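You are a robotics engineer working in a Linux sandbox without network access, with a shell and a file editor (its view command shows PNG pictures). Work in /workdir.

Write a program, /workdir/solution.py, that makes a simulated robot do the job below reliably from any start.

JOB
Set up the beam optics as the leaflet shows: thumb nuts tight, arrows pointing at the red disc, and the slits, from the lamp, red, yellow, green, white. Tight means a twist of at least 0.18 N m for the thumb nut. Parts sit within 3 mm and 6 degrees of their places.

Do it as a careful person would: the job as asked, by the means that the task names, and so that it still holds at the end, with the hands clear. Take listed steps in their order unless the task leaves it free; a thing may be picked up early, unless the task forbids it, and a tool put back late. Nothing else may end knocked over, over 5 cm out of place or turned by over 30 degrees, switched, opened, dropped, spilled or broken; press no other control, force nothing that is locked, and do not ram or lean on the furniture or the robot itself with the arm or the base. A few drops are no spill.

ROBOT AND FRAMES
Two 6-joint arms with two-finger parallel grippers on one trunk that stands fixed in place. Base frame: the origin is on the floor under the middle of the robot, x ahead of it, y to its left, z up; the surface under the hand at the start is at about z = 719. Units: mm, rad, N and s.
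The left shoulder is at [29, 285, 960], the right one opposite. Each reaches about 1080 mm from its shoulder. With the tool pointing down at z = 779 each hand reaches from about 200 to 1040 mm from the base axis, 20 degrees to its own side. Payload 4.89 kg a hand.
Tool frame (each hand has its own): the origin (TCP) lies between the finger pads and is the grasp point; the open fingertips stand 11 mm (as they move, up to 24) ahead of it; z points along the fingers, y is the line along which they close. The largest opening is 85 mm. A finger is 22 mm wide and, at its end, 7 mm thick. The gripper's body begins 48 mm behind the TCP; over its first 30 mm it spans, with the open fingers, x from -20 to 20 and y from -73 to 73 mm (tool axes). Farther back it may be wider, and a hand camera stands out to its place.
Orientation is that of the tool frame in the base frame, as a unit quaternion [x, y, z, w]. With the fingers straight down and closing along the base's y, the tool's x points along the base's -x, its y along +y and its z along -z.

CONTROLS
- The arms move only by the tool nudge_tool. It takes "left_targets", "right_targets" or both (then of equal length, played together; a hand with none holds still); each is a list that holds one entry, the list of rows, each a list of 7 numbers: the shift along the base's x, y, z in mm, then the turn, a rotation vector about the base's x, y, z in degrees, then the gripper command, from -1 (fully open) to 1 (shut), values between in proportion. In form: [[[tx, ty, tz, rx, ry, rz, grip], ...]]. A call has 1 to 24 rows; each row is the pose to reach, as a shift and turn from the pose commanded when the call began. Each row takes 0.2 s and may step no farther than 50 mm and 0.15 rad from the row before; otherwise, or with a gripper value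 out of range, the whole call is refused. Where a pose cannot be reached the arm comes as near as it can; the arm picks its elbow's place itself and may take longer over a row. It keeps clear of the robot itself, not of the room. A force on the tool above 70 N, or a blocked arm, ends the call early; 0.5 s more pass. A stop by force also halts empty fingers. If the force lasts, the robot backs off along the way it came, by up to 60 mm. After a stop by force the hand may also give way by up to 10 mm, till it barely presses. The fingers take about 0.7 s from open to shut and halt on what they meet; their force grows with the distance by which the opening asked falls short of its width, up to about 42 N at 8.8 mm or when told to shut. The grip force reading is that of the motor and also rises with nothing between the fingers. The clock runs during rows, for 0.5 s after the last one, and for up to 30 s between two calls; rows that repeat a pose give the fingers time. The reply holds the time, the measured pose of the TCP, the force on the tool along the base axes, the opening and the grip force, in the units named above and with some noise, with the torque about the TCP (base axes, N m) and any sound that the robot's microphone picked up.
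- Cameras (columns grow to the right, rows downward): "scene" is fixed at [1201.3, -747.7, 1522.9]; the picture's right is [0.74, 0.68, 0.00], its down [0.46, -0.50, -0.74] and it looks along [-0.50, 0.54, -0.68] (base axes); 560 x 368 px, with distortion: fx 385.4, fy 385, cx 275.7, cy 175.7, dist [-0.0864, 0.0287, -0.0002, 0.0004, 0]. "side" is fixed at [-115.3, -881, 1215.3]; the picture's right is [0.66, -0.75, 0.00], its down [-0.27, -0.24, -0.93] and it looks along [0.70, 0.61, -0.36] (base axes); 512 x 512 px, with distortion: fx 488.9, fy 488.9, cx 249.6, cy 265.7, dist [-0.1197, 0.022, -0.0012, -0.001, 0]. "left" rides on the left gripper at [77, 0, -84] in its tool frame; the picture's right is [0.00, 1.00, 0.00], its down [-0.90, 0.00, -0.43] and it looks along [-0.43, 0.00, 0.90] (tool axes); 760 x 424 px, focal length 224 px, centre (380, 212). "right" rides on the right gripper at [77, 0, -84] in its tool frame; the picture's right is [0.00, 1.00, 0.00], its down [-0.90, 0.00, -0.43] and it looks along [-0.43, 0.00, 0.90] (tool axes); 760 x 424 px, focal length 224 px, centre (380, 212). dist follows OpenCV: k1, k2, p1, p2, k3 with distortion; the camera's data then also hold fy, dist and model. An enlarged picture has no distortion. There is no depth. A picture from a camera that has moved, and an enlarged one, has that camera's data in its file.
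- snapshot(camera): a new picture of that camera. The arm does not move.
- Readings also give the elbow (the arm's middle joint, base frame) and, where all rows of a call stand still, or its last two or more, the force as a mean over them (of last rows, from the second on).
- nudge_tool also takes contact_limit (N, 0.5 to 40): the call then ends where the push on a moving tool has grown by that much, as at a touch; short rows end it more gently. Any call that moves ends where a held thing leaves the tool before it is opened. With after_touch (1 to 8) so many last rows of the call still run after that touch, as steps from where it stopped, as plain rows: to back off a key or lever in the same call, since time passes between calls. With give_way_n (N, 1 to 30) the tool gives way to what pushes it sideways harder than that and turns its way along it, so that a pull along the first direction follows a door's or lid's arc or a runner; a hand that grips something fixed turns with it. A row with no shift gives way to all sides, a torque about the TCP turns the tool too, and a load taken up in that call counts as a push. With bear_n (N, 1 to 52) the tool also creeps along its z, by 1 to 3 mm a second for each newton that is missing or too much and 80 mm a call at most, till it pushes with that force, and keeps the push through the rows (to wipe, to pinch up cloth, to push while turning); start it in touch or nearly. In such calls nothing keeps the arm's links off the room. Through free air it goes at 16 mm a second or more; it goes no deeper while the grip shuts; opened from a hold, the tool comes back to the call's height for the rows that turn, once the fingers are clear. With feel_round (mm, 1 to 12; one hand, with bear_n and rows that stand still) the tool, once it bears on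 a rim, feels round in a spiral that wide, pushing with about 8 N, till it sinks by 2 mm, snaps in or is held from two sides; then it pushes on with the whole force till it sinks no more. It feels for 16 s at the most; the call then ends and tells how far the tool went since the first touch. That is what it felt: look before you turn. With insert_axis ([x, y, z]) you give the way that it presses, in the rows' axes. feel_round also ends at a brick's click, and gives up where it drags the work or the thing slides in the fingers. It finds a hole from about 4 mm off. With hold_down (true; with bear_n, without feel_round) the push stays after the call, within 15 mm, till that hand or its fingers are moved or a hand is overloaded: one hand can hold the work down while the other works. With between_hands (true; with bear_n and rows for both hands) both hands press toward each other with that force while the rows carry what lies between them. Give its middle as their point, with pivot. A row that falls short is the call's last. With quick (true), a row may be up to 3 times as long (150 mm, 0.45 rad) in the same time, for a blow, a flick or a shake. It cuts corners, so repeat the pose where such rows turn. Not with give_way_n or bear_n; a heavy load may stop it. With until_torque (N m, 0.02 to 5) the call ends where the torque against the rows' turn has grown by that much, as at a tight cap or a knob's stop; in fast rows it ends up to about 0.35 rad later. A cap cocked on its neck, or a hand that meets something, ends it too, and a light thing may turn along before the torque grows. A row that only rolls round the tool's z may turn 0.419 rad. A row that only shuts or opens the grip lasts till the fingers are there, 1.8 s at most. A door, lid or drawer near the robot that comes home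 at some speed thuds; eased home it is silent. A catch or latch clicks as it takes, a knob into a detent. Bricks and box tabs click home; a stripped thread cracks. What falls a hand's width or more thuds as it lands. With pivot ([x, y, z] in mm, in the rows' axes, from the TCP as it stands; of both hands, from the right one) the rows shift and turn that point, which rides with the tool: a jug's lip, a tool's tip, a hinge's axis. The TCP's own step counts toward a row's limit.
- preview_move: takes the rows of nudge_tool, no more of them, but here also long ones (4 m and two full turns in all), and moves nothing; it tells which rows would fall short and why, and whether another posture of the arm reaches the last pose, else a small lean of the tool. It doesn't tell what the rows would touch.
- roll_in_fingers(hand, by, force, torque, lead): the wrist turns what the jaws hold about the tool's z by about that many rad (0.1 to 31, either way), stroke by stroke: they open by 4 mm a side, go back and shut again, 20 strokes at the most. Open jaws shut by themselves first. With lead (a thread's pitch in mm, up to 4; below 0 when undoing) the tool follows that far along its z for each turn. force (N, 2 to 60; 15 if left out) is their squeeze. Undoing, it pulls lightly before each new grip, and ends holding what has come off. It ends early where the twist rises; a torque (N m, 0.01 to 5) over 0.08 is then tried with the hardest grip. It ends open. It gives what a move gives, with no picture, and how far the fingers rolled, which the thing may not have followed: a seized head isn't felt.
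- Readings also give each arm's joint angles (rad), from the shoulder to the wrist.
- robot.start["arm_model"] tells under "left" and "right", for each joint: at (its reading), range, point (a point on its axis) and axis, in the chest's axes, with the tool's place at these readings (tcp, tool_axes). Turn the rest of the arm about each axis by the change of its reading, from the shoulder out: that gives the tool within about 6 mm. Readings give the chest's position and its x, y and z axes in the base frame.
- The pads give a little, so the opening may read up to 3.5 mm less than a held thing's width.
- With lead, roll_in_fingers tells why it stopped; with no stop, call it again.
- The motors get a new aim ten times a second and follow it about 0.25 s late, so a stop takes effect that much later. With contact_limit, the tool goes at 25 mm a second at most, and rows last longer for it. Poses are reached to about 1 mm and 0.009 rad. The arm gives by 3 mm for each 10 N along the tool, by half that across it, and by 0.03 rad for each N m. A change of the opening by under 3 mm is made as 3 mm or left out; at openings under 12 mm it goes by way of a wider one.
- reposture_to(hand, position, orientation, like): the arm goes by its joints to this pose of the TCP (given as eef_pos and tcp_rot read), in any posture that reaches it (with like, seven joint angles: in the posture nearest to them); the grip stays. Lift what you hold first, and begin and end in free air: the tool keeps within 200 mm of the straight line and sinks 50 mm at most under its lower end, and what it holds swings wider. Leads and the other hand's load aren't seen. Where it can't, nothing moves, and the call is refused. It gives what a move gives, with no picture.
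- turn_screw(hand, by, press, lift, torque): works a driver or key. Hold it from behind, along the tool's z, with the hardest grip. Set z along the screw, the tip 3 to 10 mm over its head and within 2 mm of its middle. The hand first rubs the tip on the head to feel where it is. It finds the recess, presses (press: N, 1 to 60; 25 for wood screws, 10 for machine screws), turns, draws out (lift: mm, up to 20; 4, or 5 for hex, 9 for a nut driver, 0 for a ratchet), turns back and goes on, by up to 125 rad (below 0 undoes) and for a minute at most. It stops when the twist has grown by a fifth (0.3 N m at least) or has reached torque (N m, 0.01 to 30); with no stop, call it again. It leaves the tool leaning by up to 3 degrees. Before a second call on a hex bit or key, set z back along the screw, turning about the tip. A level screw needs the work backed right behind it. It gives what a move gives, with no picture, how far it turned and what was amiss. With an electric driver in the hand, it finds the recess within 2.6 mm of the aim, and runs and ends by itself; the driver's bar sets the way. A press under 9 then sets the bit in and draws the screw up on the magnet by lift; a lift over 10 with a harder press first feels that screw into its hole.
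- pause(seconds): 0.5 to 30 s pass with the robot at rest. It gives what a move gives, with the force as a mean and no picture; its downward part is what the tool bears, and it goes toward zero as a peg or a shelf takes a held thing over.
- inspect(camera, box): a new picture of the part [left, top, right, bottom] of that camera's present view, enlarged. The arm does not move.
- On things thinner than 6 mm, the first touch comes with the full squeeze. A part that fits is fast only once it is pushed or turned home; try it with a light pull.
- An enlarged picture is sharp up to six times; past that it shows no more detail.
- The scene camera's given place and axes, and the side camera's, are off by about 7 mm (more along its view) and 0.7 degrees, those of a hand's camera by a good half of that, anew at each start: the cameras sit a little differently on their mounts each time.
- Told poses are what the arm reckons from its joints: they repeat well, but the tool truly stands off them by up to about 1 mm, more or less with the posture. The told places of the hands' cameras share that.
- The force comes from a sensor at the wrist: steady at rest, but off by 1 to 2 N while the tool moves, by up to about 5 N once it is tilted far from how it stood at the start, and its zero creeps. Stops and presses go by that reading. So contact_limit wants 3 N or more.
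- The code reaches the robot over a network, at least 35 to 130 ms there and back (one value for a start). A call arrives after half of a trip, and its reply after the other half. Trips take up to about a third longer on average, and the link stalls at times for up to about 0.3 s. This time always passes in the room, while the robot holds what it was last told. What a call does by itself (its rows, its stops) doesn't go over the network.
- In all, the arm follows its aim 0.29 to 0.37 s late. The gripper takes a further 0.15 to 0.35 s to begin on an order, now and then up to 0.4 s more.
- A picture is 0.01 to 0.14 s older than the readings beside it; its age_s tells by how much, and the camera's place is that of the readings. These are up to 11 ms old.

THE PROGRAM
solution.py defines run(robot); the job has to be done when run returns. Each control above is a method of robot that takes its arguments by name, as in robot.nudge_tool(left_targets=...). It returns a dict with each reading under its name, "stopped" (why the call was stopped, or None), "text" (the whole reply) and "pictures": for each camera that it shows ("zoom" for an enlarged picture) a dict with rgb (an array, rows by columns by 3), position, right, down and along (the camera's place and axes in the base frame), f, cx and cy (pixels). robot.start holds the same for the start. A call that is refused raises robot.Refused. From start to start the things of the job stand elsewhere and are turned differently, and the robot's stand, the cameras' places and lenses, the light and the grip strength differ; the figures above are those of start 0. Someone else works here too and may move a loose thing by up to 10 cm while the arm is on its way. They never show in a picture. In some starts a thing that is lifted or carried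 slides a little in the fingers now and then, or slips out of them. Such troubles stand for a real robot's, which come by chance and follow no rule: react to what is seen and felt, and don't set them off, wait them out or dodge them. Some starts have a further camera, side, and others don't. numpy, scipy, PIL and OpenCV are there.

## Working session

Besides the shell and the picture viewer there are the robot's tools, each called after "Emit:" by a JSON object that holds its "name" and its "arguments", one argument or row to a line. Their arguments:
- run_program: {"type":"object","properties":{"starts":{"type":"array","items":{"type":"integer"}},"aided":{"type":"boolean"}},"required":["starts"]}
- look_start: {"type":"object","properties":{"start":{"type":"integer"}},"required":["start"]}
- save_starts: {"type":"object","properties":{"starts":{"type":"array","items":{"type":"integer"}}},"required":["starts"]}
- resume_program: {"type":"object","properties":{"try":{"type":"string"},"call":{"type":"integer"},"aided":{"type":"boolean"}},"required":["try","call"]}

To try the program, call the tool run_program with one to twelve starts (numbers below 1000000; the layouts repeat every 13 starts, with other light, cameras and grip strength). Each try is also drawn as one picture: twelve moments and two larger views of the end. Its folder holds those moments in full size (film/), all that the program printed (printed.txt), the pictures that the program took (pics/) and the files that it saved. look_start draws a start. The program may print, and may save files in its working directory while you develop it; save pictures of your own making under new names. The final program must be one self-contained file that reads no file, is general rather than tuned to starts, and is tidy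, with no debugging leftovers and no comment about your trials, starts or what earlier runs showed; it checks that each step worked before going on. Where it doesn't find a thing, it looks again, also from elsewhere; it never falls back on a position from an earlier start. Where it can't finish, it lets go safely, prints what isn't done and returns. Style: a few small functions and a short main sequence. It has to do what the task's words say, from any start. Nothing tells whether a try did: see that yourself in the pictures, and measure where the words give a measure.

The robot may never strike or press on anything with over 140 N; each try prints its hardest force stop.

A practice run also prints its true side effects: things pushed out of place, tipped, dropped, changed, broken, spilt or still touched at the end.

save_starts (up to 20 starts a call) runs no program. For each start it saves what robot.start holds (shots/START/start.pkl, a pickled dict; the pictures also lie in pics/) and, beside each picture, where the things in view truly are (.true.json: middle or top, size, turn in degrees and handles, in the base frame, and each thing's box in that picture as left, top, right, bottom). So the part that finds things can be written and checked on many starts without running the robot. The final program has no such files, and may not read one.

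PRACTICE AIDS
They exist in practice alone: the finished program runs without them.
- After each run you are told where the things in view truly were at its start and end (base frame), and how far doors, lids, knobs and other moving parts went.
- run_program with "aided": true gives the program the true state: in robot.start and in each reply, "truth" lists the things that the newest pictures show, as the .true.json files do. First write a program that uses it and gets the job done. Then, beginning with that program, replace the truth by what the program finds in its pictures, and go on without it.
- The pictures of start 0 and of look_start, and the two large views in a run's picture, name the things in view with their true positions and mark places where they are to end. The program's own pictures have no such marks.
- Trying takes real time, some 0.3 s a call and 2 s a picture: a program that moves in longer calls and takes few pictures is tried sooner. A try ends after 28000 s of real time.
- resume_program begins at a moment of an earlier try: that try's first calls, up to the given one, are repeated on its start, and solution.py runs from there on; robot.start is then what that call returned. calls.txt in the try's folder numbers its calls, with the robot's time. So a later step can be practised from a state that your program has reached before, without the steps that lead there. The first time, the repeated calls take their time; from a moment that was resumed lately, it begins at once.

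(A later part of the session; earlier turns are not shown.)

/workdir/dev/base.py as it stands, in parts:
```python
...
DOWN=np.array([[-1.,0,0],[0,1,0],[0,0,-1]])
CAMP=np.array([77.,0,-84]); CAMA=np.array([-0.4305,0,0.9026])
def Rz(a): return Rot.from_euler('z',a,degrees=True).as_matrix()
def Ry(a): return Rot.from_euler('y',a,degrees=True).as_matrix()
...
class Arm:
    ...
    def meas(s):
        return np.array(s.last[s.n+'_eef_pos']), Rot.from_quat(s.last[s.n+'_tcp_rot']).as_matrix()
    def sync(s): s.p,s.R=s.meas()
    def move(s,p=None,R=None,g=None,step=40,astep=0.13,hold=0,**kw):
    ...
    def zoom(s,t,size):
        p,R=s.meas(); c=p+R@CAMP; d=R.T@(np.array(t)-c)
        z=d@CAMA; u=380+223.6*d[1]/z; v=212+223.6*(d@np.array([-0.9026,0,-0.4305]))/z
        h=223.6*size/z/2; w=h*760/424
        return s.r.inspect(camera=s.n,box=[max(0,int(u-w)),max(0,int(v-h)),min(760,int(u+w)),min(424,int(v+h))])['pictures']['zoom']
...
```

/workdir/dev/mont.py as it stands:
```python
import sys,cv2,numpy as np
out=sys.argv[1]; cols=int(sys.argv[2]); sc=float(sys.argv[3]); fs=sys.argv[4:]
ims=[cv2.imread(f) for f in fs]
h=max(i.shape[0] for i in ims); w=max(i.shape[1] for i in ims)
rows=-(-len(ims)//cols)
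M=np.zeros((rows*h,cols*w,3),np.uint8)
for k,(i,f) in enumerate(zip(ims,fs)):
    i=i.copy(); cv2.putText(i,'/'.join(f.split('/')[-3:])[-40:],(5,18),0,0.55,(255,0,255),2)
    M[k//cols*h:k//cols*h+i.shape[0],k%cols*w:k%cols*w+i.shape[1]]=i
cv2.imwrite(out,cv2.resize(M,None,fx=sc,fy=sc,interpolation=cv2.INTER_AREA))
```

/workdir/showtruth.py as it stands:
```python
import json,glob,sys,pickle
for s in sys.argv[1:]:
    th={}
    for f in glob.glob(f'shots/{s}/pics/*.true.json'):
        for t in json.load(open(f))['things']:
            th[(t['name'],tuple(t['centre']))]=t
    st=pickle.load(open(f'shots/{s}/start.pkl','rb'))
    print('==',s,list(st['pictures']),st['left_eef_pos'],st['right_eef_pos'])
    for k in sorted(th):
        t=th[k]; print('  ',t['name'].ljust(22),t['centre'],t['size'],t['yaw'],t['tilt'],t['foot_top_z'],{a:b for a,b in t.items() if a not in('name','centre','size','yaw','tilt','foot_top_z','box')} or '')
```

```bash
cd /workdir; python3 showtruth.py 13 26 14 27 20 23; python3 dev/mont.py /tmp/m1.png 3 1.15 shots/{1,2,3,4,5,6,7,8,9,10,11,12}/pics/000_scene.png
```

```text
== 13 ['scene', 'right', 'left', 'side'] [565.0, 216.9, 1035.7] [642.7, -321.4, 981.4]
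   blue slit housing      [623.0, -19.0, 742.0] [127.0, 41.0, 45.0] 90.0 0 [719.0, 764.0] 
   collimator block       [703.0, 3.0, 743.0] [19.0, 28.0, 47.0] 162.0 0 [719.0, 766.0] 
   collimator block       [750.0, 350.0, 729.0] [19.0, 28.0, 47.0] 22.0 90 [719.0, 738.0] 
   green slit card        [614.0, -651.0, 725.0] [11.0, 28.0, 51.0] -33.0 90 [719.0, 731.0] 
   light sensor           [581.0, -162.0, 748.0] [38.0, 41.0, 58.0] -63.0 0 [719.0, 778.0] 
   optics rail            [799.0, -132.0, 741.0] [498.0, 68.0, 44.0] -96.0 0 [719.0, 763.0] 
   orange slit housing    [427.0, -337.0, 742.0] [127.0, 41.0, 45.0] -68.0 0 [719.0, 764.0] 
   parts board            [602.0, -376.0, 725.0] [323.0, 82.0, 11.0] -95.0 0 [719.0, 730.0] 
   red slit card          [917.0, -415.0, 725.0] [11.0, 28.0, 51.0] -61.0 90 [719.0, 731.0] 
   sample table           [702.0, -262.0, 731.0] [55.0, 55.0, 24.0] -91.0 0 [719.0, 743.0] 
   setting lamp           [819.0, 387.0, 748.0] [38.0, 41.0, 58.0] -131.0 0 [719.0, 778.0] 
   test disc              [918.0, 342.0, 725.0] [47.0, 47.0, 11.0] -37.0 0 [719.0, 731.0] 
   thumb nut              [548.0, -380.0, 730.0] [24.0, 24.0, 21.0] 21.0 0 [719.0, 740.0] 
   thumb nut              [781.0, 227.0, 730.0] [24.0, 24.0, 21.0] -17.0 0 [719.0, 740.0] 
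   white slit card        [699.0, -335.0, 725.0] [11.0, 28.0, 51.0] -106.0 90 [719.0, 731.0] 
   yellow slit card       [766.0, -581.0, 725.0] [11.0, 28.0, 51.0] 135.0 90 [719.0, 731.0] 
== 26 ['scene', 'right', 'left', 'side'] [715.9, 296.5, 969.7] [626.3, -376.8, 964.8]
   blue slit housing      [623.0, -20.0, 742.0] [127.0, 41.0, 45.0] 90.0 0 [719.0, 764.0] 
   collimator block       [703.0, 3.0, 743.0] [19.0, 28.0, 47.0] 162.0 0 [719.0, 766.0] 
   collimator block       [750.0, 350.0, 729.0] [19.0, 28.0, 47.0] 22.0 90 [719.0, 738.0] 
   green slit card        [613.0, -651.0, 725.0] [11.0, 28.0, 51.0] -33.0 90 [719.0, 731.0] 
   light sensor           [581.0, -163.0, 748.0] [38.0, 41.0, 58.0] -63.0 0 [719.0, 778.0] 
   optics rail            [799.0, -132.0, 741.0] [498.0, 68.0, 44.0] -96.0 0 [719.0, 763.0] 
   orange slit housing    [426.0, -337.0, 742.0] [127.0, 41.0, 45.0] -68.0 0 [719.0, 764.0] 
   parts board            [602.0, -376.0, 725.0] [323.0, 82.0, 11.0] -95.0 0 [719.0, 730.0] 
   red slit card          [917.0, -415.0, 725.0] [11.0, 28.0, 51.0] -61.0 90 [719.0, 731.0] 
   sample table           [702.0, -262.0, 731.0] [55.0, 55.0, 24.0] -91.0 0 [719.0, 743.0] 
   setting lamp           [820.0, 386.0, 748.0] [38.0, 41.0, 58.0] -131.0 0 [719.0, 778.0] 
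   test disc              [918.0, 342.0, 725.0] [47.0, 47.0, 11.0] -37.0 0 [719.0, 731.0] 
   thumb nut              [548.0, -380.0, 730.0] [24.0, 24.0, 21.0] 21.0 0 [719.0, 740.0] 
   thumb nut              [781.0, 226.0, 730.0] [24.0, 24.0, 21.0] -17.0 0 [719.0, 740.0] 
   white slit card        [699.0, -335.0, 725.0] [11.0, 28.0, 51.0] -106.0 90 [719.0, 731.0] 
   yellow slit card       [766.0, -581.0, 725.0] [11.0, 28.0, 51.0] 135.0 90 [719.0, 731.0] 
== 14 ['scene', 'right', 'left', 'side'] [513.4, 331.8, 1028.1] [557.6, -54.6, 1057.6]
   blue slit housing      [539.0, 391.0, 736.0] [129.0, 42.0, 46.0] -126.0 0 [712.0, 759.0] 
   collimator block       [619.0, 136.0, 736.0] [19.0, 29.0, 48.0] -67.0 0 [712.0, 760.0] 
   collimator block       [807.0, 50.0, 736.0] [19.0, 29.0, 48.0] 31.0 0 [712.0, 760.0] 
   green slit card        [932.0, -367.0, 718.0] [12.0, 29.0, 52.0] 179.0 90 [712.0, 724.0] 
   light sensor           [790.0, -54.0, 742.0] [38.0, 42.0, 59.0] 148.0 0 [712.0, 772.0] 
   optics rail            [871.0, 178.0, 735.0] [508.0, 69.0, 45.0] -83.0 0 [713.0, 758.0] 
   orange slit housing    [639.0, -14.0, 741.0] [129.0, 42.0, 46.0] 111.0 20 [712.0, 770.0] 
   parts board            [675.0, 359.0, 717.0] [343.0, 80.0, 9.0] -88.0 0 [712.0, 722.0] 
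   red slit card          [944.0, -283.0, 718.0] [12.0, 29.0, 52.0] -150.0 90 [712.0, 724.0] 
   sample table           [1019.0, -48.0, 724.0] [56.0, 56.0, 24.0] 60.0 0 [713.0, 736.0] 
   setting lamp           [836.0, 645.0, 742.0] [38.0, 42.0, 59.0] 60.0 0 [712.0, 772.0] 
   test disc              [972.0, 514.0, 727.0] [48.0, 48.0, 12.0] 108.0 24 [710.0, 744.0] 
   thumb nut              [704.0, 262.0, 733.0] [25.0, 25.0, 21.0] 7.0 0 [722.0, 743.0] 
   thumb nut              [736.0, 157.0, 723.0] [25.0, 25.0, 21.0] 137.0 0 [713.0, 734.0] 
   white slit card        [638.0, -256.0, 722.0] [12.0, 29.0, 52.0] -30.0 96 [712.0, 731.0] 
   yellow slit card       [506.0, -228.0, 718.0] [12.0, 29.0, 52.0] -28.0 90 [712.0, 724.0] 
== 27 ['scene', 'right', 'left', 'side'] [510.2, 432.1, 983.9] [557.1, -62.0, 1056.9]
   blue slit housing      [539.0, 391.0, 736.0] [129.0, 42.0, 46.0] -126.0 0 [712.0, 759.0] 
   collimator block       [619.0, 136.0, 736.0] [19.0, 29.0, 48.0] -67.0 0 [712.0, 760.0] 
   collimator block       [807.0, 50.0, 736.0] [19.0, 29.0, 48.0] 31.0 0 [712.0, 760.0] 
   green slit card        [932.0, -367.0, 718.0] [12.0, 29.0, 52.0] 179.0 90 [712.0, 724.0] 
   light sensor           [790.0, -54.0, 742.0] [38.0, 42.0, 59.0] 148.0 0 [712.0, 772.0] 
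   optics rail            [871.0, 178.0, 735.0] [508.0, 69.0, 45.0] -83.0 0 [713.0, 758.0] 
   orange slit housing    [639.0, -14.0, 741.0] [129.0, 42.0, 46.0] 111.0 20 [712.0, 770.0] 
   parts board            [675.0, 359.0, 717.0] [343.0, 80.0, 9.0] -88.0 0 [712.0, 722.0] 
   red slit card          [944.0, -283.0, 718.0] [12.0, 29.0, 52.0] -150.0 90 [712.0, 724.0] 
   sample table           [1019.0, -48.0, 724.0] [56.0, 56.0, 24.0] 60.0 0 [713.0, 736.0] 
   setting lamp           [836.0, 645.0, 742.0] [38.0, 42.0, 59.0] 60.0 0 [712.0, 772.0] 
   test disc              [972.0, 514.0, 727.0] [48.0, 48.0, 12.0] 108.0 24 [710.0, 744.0] 
   thumb nut              [704.0, 262.0, 733.0] [25.0, 25.0, 21.0] 7.0 0 [722.0, 743.0] 
   thumb nut              [736.0, 157.0, 723.0] [25.0, 25.0, 21.0] 137.0 0 [713.0, 734.0] 
   white slit card        [638.0, -256.0, 722.0] [12.0, 29.0, 52.0] -30.0 96 [712.0, 731.0] 
   yellow slit card       [506.0, -228.0, 718.0] [12.0, 29.0, 52.0] -28.0 90 [712.0, 724.0] 
== 20 ['scene', 'right', 'left', 'side'] [669.7, 326.5, 1065.3] [641.1, -299.9, 1026.0]
   blue slit housing      [476.0, 317.0, 745.0] [126.0, 41.0, 45.0] 51.0 7 [715.0, 774.0] 
   collimator block       [561.0, 444.0, 738.0] [19.0, 28.0, 47.0] 46.0 0 [715.0, 762.0] 
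   collimator block       [761.0, 35.0, 738.0] [19.0, 28.0, 47.0] -96.0 0 [715.0, 762.0] 
   green slit card        [538.0, -235.0, 721.0] [11.0, 28.0, 50.0] 119.0 90 [715.0, 726.0] 
   light sensor           [641.0, -265.0, 755.0] [37.0, 41.0, 58.0] 24.0 0 [726.0, 784.0] 
   optics rail            [839.0, 64.0, 737.0] [494.0, 67.0, 44.0] -82.0 0 [715.0, 759.0] 
   orange slit housing    [955.0, -434.0, 737.0] [126.0, 41.0, 45.0] -82.0 0 [715.0, 760.0] 
   purple slit card       [739.0, -440.0, 746.0] [11.0, 28.0, 50.0] 0.0 2 [720.0, 771.0] 
   red slit card          [699.0, -509.0, 721.0] [11.0, 28.0, 50.0] 3.0 90 [715.0, 726.0] 
   sample table           [759.0, -345.0, 728.0] [54.0, 54.0, 23.0] -43.0 11 [709.0, 747.0] 
   setting lamp           [718.0, 560.0, 744.0] [37.0, 41.0, 58.0] 32.0 0 [715.0, 773.0] 
   test disc              [867.0, 470.0, 726.0] [47.0, 47.0, 11.0] 67.0 16 [712.0, 741.0] 
   thumb nut              [624.0, 208.0, 736.0] [24.0, 24.0, 21.0] 9.0 0 [726.0, 746.0] 
   thumb nut              [633.0, -21.0, 727.0] [24.0, 24.0, 21.0] 4.0 90 [713.0, 741.0] 
   white slit card        [755.0, -44.0, 721.0] [11.0, 28.0, 50.0] -17.0 90 [715.0, 726.0] 
   yellow slit card       [989.0, -177.0, 721.0] [11.0, 28.0, 50.0] -116.0 90 [715.0, 726.0] 
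== 23 ['scene', 'right', 'left', 'side'] [529.0, 370.8, 1060.1] [673.3, -205.2, 1010.1]
   blue slit housing      [503.0, 286.0, 745.0] [139.0, 45.0, 49.0] 110.0 0 [720.0, 769.0] 
   collimator block       [696.0, -264.0, 756.0] [21.0, 31.0, 51.0] -18.0 0 [730.0, 781.0] 
   collimator block       [853.0, 429.0, 755.0] [21.0, 31.0, 51.0] 71.0 0 [730.0, 781.0] 
   green slit card        [823.0, -454.0, 726.0] [12.0, 31.0, 56.0] -160.0 90 [720.0, 732.0] 
   light sensor           [822.0, -128.0, 743.0] [41.0, 45.0, 64.0] 165.0 90 [720.0, 765.0] 
   optics rail            [886.0, 104.0, 744.0] [546.0, 74.0, 48.0] -87.0 0 [720.0, 768.0] 
   orange slit housing    [650.0, 110.0, 745.0] [139.0, 45.0, 49.0] -142.0 0 [720.0, 769.0] 
   parts board            [673.0, -153.0, 725.0] [303.0, 79.0, 10.0] -71.0 0 [720.0, 730.0] 
   red slit card          [762.0, -321.0, 726.0] [12.0, 31.0, 56.0] -79.0 90 [720.0, 732.0] 
   sample table           [963.0, -364.0, 733.0] [60.0, 60.0, 26.0] 176.0 0 [720.0, 746.0] 
   setting lamp           [770.0, 571.0, 752.0] [41.0, 45.0, 64.0] -121.0 0 [720.0, 784.0] 
   test disc              [1029.0, 443.0, 726.0] [51.0, 51.0, 12.0] 130.0 0 [720.0, 732.0] 
   thumb nut              [603.0, 484.0, 741.0] [27.0, 27.0, 23.0] -43.0 0 [730.0, 753.0] 
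   thumb nut              [777.0, -115.0, 731.0] [27.0, 27.0, 23.0] -79.0 0 [720.0, 743.0] 
   white slit card        [524.0, -327.0, 726.0] [12.0, 31.0, 56.0] 115.0 90 [720.0, 732.0] 
   yellow slit card       [1035.0, -203.0, 726.0] [12.0, 31.0, 56.0] -12.0 90 [720.0, 732.0] 
```

View /tmp/m1.png

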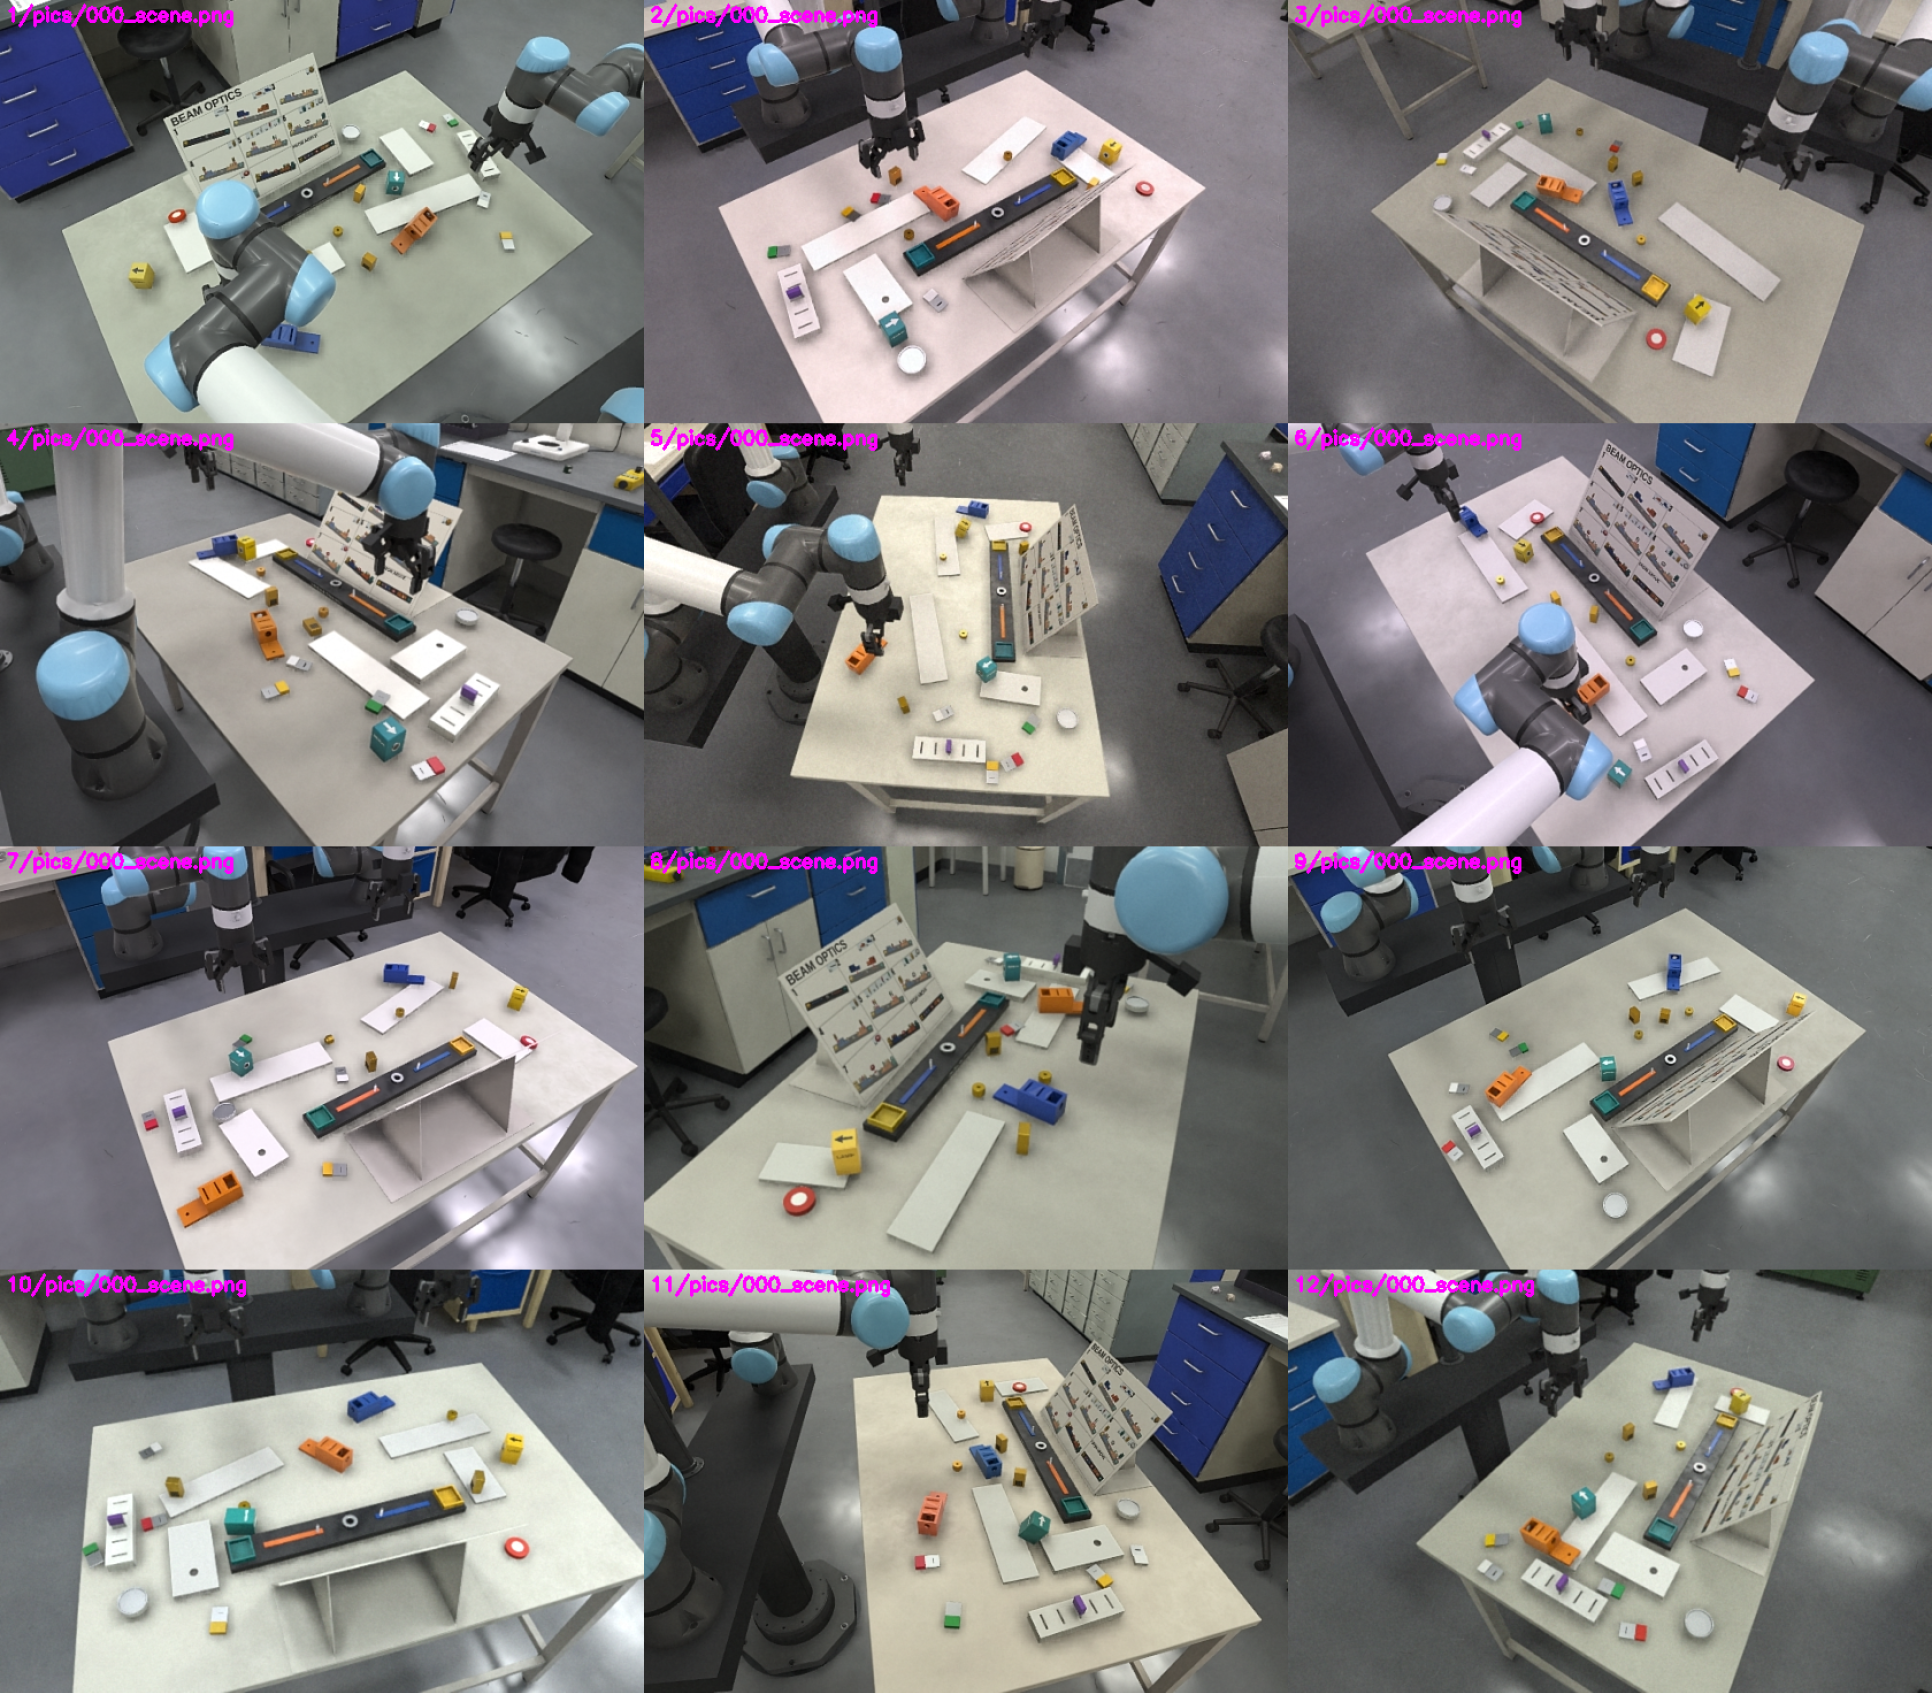

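```bash
cd /workdir; cat > /tmp/a.py <<'E'
import pickle,numpy as np
from scipy.spatial.transform import Rotation as Rot
np.set_printoptions(precision=3,suppress=True,linewidth=200)
for s in list(range(0,33,2)):
    st=pickle.load(open(f'shots/{s}/start.pkl','rb'))
    o=[s,len(st['pictures']),st['chest position'],st['arm_model']['left']['point'][0]]
    for h in('left','right'):
        p=st['pictures'][h]; R=Rot.from_quat(st[h+'_tcp_rot']).as_matrix()
        o+=[(R.T@(p['position']-st[h+'_eef_pos'])).round(1),R.T@p['along'],p['f'],p['cx'],p['rgb'].shape[:2],'dist' in p]
    print(*o)
E
python3 /tmp/a.py
cat dev/base.py - > solution.py <<'E'
def run(robot):
    t0=time.time()
    a=Arm(robot,'right'); l=Arm(robot,'left')
    l.move([500,450,1050])
    c=np.array([799,-132,738.]); u=Rz(-96)@np.array([1,0,0])
    def view(t,dist,R,size):
        p=np.array(t)-R@CAMA*dist-R@CAMP
        a.move(p,R); a.sync(); return a.zoom(t,size)
    for x in (-225,-140,-60,60,140,225):
        view(c+u*x,230,Ry(20)@DOWN,110)
    for x in (225,140,60,-60,-140,-225):
        view(c+u*x,260,Ry(-25)@DOWN,110)
    view(c,300,DOWN,280)
    view(c,300,Rz(60)@DOWN,280)
    view(c,300,Rz(100)@DOWN,280)
    view(c,300,DOWN,280)
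    view(c,300,Rz(-60)@DOWN,280)
    view(c,300,Rz(-100)@DOWN,280)
    # gripper seen by side camera
    sc=robot.start['pictures']['side']
    def side():
        d=a.meas()[0]+[0,0,75]-sc['position']; z=d@sc['along']
        uu=sc['cx']+sc['f']*(d@sc['right'])/z; v=sc['cy']+sc['f']*(d@sc['down'])/z; h=sc['f']*125/z
        robot.inspect(camera='side',box=[int(uu-h),max(0,int(v-h)),int(uu+h),int(v+h)])
        print(a.last['right_eef_pos'],a.last['right_tcp_rot'],a.last['right_opening'])
    P=[450,-385,1120]
    a.move(P,DOWN)
    for g in(-1,0,0.4,1):
        a.move(P,Rz(41.3)@DOWN,g=g,hold=4); side(); robot.snapshot(camera='right')
    a.move(P,Rz(-48.7)@DOWN,g=0.3,hold=4); side()
    a.move(P,Rz(-138.7)@DOWN,g=0.3,hold=4); side()
    print(time.time()-t0)
E
```

```text
0 4 [0.1, -0.0, 960.0] [60.0, 420.0, 0.0] [ 78.   -0.4 -83.8] [-0.43   0.001  0.903] 223.6 380.0 (424, 760) False [ 75.4   0.7 -84.1] [-0.43   0.001  0.903] 223.6 380.0 (424, 760) False
2 4 [-0.1, -0.1, 959.9] [60.0, 420.0, 0.0] [ 77.9  -0.4 -83.9] [-0.43   0.001  0.903] 223.6 380.0 (424, 760) False [ 75.4   0.4 -84.3] [-0.43   0.001  0.903] 223.6 380.0 (424, 760) False
4 4 [0.0, -0.1, 960.0] [60.0, 420.0, 0.0] [ 77.7  -0.2 -84.1] [-0.43  -0.001  0.903] 223.6 380.0 (424, 760) False [ 75.4   0.5 -84.1] [-0.431 -0.     0.902] 223.6 380.0 (424, 760) False
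6 4 [0.1, 0.0, 960.0] [60.0, 420.0, 0.0] [ 77.7  -0.6 -83.7] [-0.431 -0.001  0.902] 223.6 380.0 (424, 760) False [ 75.8   0.7 -84.2] [-0.432 -0.     0.902] 223.6 380.0 (424, 760) False
8 4 [-0.0, 0.2, 960.0] [60.0, 420.0, 0.0] [ 77.9  -0.4 -83.8] [-0.431 -0.001  0.902] 223.6 380.0 (424, 760) False [ 75.6   0.7 -84.2] [-0.431  0.     0.902] 223.6 380.0 (424, 760) False
10 4 [0.0, -0.1, 959.9] [60.0, 420.0, 0.0] [ 77.8  -0.5 -83.7] [-0.429 -0.     0.903] 223.6 380.0 (424, 760) False [ 75.3   0.7 -84. ] [-0.43  -0.     0.903] 223.6 380.0 (424, 760) False
12 4 [-0.1, 0.1, 960.0] [60.0, 420.0, 0.0] [ 77.9  -0.4 -83.9] [-0.431 -0.     0.902] 223.6 380.0 (424, 760) False [ 78.1   0.4 -83. ] [-0.43  -0.     0.903] 223.6 380.0 (424, 760) False
14 4 [-0.1, -0.1, 960.0] [60.0, 420.0, 0.0] [ 78.1  -0.1 -83.7] [-0.431 -0.001  0.902] 223.6 380.0 (424, 760) False [ 75.8   0.4 -84. ] [-0.433 -0.     0.902] 223.6 380.0 (424, 760) False
16 4 [-0.0, -0.1, 959.9] [60.0, 420.0, 0.0] [ 77.5  -0.5 -83.8] [-0.431 -0.001  0.902] 223.6 380.0 (424, 760) False [ 75.4   0.7 -84. ] [-0.431 -0.001  0.902] 223.6 380.0 (424, 760) False
18 4 [0.0, -0.0, 960.0] [60.0, 420.0, 0.0] [ 77.7  -0.4 -84. ] [-0.43   0.002  0.902] 223.6 380.0 (424, 760) False [ 75.4   0.5 -84.1] [-0.43   0.001  0.903] 223.6 380.0 (424, 760) False
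20 4 [0.1, -0.0, 960.0] [60.0, 420.0, 0.0] [ 77.9  -0.2 -83.8] [-0.429 -0.     0.903] 223.6 380.0 (424, 760) False [ 75.5   0.8 -84.2] [-0.428 -0.001  0.904] 223.6 380.0 (424, 760) False
22 4 [0.1, -0.1, 960.2] [60.0, 420.0, 0.0] [ 77.8  -0.4 -83.7] [-0.43  -0.001  0.903] 223.6 380.0 (424, 760) False [ 75.2   0.6 -84.2] [-0.43   0.001  0.903] 223.6 380.0 (424, 760) False
24 4 [-0.1, 0.2, 960.1] [60.0, 420.0, 0.0] [ 77.8  -0.7 -83.8] [-0.429  0.     0.903] 223.6 380.0 (424, 760) False [ 75.8   0.5 -84. ] [-0.43   0.001  0.903] 223.6 380.0 (424, 760) False
26 4 [-0.2, 0.0, 960.0] [60.0, 420.0, 0.0] [ 77.3  -0.4 -83.4] [-0.431 -0.001  0.902] 223.6 380.0 (424, 760) False [ 75.5   0.5 -84. ] [-0.43   0.001  0.903] 223.6 380.0 (424, 760) False
28 4 [-0.1, 0.1, 959.9] [60.0, 420.0, 0.0] [ 77.9  -0.  -84. ] [-0.43  -0.001  0.903] 223.6 380.0 (424, 760) False [ 75.2   0.4 -84.2] [-0.43   0.     0.903] 223.6 380.0 (424, 760) False
30 4 [-0.2, -0.0, 959.9] [60.0, 420.0, 0.0] [ 78.   -0.2 -83.9] [-0.43  -0.     0.903] 223.6 380.0 (424, 760) False [ 75.5   0.3 -84.1] [-0.429  0.001  0.903] 223.6 380.0 (424, 760) False
32 4 [0.0, -0.0, 960.1] [60.0, 420.0, 0.0] [ 77.7  -0.3 -84.2] [-0.429  0.001  0.903] 223.6 380.0 (424, 760) False [ 75.3   0.  -84.4] [-0.43   0.001  0.903] 223.6 380.0 (424, 760) False
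```

Emit:
{"name": "run_program", "arguments": {
  "starts": [0]
}}

```text
start 0: the program ran to its end; ended at 62 s after 54 calls; force stops 0; side effects: none; picture: runs/005_start0/film.png
truly, at the start (base frame, mm): optics rail middle [799.0, -132.0, 741.0], turned -96.0 degrees; blue slit housing middle [623.0, -19.0, 742.0], turned 90.0 degrees; collimator block middle [750.0, 350.0, 729.0], turned 22.0 degrees; orange slit housing middle [427.0, -337.0, 742.0], turned -68.0 degrees; collimator block middle [703.0, 3.0, 743.0], turned 162.0 degrees; green slit card middle [614.0, -651.0, 725.0], turned -33.0 degrees; red slit card middle [917.0, -415.0, 725.0], turned -61.0 degrees; white slit card middle [699.0, -335.0, 725.0], turned -106.0 degrees; yellow slit card middle [766.0, -581.0, 725.0], turned 135.0 degrees; setting lamp middle [819.0, 387.0, 748.0], turned -131.0 degrees; light sensor middle [581.0, -162.0, 748.0], turned -63.0 degrees; sample table middle [702.0, -262.0, 731.0], turned -91.0 degrees; test disc middle [918.0, 342.0, 725.0], turned -37.0 degrees; thumb nut middle [781.0, 227.0, 730.0], turned -17.0 degrees; thumb nut middle [548.0, -380.0, 730.0], turned 21.0 degrees; parts board middle [651.0, 256.0, 725.0], turned -95.0 degrees
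truly, at the end (base frame, mm): optics rail middle [799.0, -132.0, 741.0], turned -96.0 degrees; blue slit housing middle [623.0, -19.0, 742.0], turned 90.0 degrees; collimator block middle [750.0, 350.0, 729.0], turned 22.0 degrees; orange slit housing middle [427.0, -337.0, 742.0], turned -68.0 degrees; collimator block middle [703.0, 3.0, 743.0], turned 162.0 degrees; green slit card middle [614.0, -651.0, 725.0], turned -33.0 degrees; red slit card middle [917.0, -415.0, 725.0], turned -61.0 degrees; white slit card middle [699.0, -335.0, 725.0], turned -106.0 degrees; yellow slit card middle [766.0, -581.0, 725.0], turned 135.0 degrees; setting lamp middle [819.0, 387.0, 748.0], turned -131.0 degrees; light sensor middle [581.0, -162.0, 748.0], turned -63.0 degrees; sample table middle [702.0, -262.0, 731.0], turned -91.0 degrees; test disc middle [918.0, 342.0, 725.0], turned -37.0 degrees; thumb nut middle [781.0, 227.0, 730.0], turned -17.0 degrees; thumb nut middle [548.0, -380.0, 730.0], turned 21.0 degrees; parts board middle [651.0, 256.0, 725.0], turned -95.0 degrees
rad)
right joints allow a turn about the tool's z of: [2.618, -3.316]
chest position: [0.1, 0.1, 960.0]
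chest axes: [[1.0, 0.0001, 0.0], [-0.0001, 1.0, -0.0001], [0.0, 0.0001, 1.0]]
short 63.45620804665216 [835.21965749   7.23306535 861.673702  ] clock: 6.2
left_eef_pos: [499.8, 449.8, 1050.0]
left_tcp_rot: [0.0, 1.0, 0.0, 0.0]
left_contact_force: [0.2, -0.2, 0.4]
left_moment: [0.02, 0.02, 0.01]
left_opening: 85.1
left_grip_force: 0.1
left_joint angles: [-0.377, -0.147, 0.0, 1.944, 1.799, 1.571, -0.375]
left_elbow: [5.0, 391.1, 1380.2]
right_eef_pos: [794.9, -7.2, 908.5]
right_tcp_rot: [-0.001, 0.992, 0.002, -0.129]
right_contact_force: [-0.2, -0.4, 0.8]
right_moment: [0.08, -0.08, 0.0]
right_opening: 85.1
right_grip_force: 0.0
right_joint angles: [0.328, 1.278, 0.0, 0.077, 1.11, 1.485, 0.316]
right_elbow: [443.0, -283.0, 1083.0]
right hand out of reach, approached as far as the arm can: row 1 (row 1: joint 3 at its end (1 is at the shoulder); short by 30.0 mm and 0.052 rad)
right joints allow a turn about the tool's z of: [2.618, -3.316]
chest position: [0.1, -0.0, 960.0]
chest axes: [[1.0, 0.0, 0.0], [0.0, 1.0, 0.0], [0.0, 0.0, 1.0]]
short 57.253422099440634 [826.85738042 -72.32868628 861.673702  ] clock: 7.6
left_eef_pos: [499.9, 449.9, 1049.9]
left_tcp_rot: [0.0, 1.0, 0.0, 0.0]
left_contact_force: [-0.1, 0.3, 0.1]
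left_moment: [-0.04, -0.01, 0.0]
left_opening: 85.1
left_grip_force: 0.1
left_joint angles: [-0.377, -0.147, 0.0, 1.944, 1.799, 1.571, -0.377]
left_elbow: [5.0, 391.1, 1380.2]
right_eef_pos: [804.1, -29.5, 892.1]
right_tcp_rot: [0.0, 0.99, 0.003, -0.142]
right_contact_force: [-0.7, -0.1, 0.8]
right_moment: [0.04, -0.12, 0.02]
right_opening: 85.1
right_grip_force: 0.1
right_joint angles: [0.298, 1.309, 0.0, 0.054, 1.091, 1.484, 0.284]
right_elbow: [450.0, -293.0, 1070.0]
right hand out of reach, approached as far as the arm can: row 2 (row 2: joint 3 at its end (1 is at the shoulder); short by 29.0 mm and 0.035 rad)
right joints allow a turn about the tool's z of: [2.618, -3.316]
chest position: [0.1, -0.0, 960.0]
chest axes: [[1.0, 0.0, 0.0], [0.0, 1.0, 0.0], [0.0, 0.0, 1.0]]
[450.1, -384.7, 1120.5] [-0.354, 0.935, -0.001, 0.001] 85.1
[450.1, -384.7, 1120.4] [-0.354, 0.935, -0.001, 0.001] 43.2
[450.1, -384.7, 1120.5] [-0.354, 0.935, -0.001, 0.001] 25.3
[450.1, -384.7, 1120.5] [-0.354, 0.935, -0.001, 0.001] 0.0
[450.1, -384.7, 1120.3] [0.412, 0.911, 0.0, 0.002] 30.1
[450.1, -384.8, 1120.3] [0.935, 0.354, -0.002, 0.001] 30.1
43.812495708465576
```

```bash
cd /workdir; ls runs/004_start0/pics/*.png; mkdir -p data; cp -r runs/004_start0/pics data/rail0; cp -r runs/003_start0/pics data/parts0
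```

```text
ls: cannot access 'runs/004_start0/pics/*.png': No such file or directory
cp: cannot stat 'runs/004_start0/pics': No such file or directory
```

```bash
cd /workdir; cp -r runs/005_start0/pics data/rail0; cd data/rail0; ls *.png | tr '\n' ' '; F=($(ls *zoom.png)); python3 ../../dev/mont.py /tmp/m1.png 3 0.8 ${F[@]:3:9}; python3 ../../dev/mont.py /tmp/m2.png 3 1 ${F[@]:18:6}
```

```text
000_left.png 000_right.png 000_scene.png 000_side.png 004_zoom.png 006_zoom.png 008_zoom.png 010_zoom.png 013_zoom.png 015_zoom.png 017_zoom.png 020_zoom.png 022_zoom.png 024_zoom.png 026_zoom.png 029_zoom.png 031_zoom.png 034_zoom.png 036_zoom.png 039_zoom.png 041_zoom.png 043_zoom.png 048_zoom.png 049_right.png 051_zoom.png 052_right.png 055_zoom.png 056_right.png 058_zoom.png 059_right.png 062_zoom.png 064_zoom.png 
```

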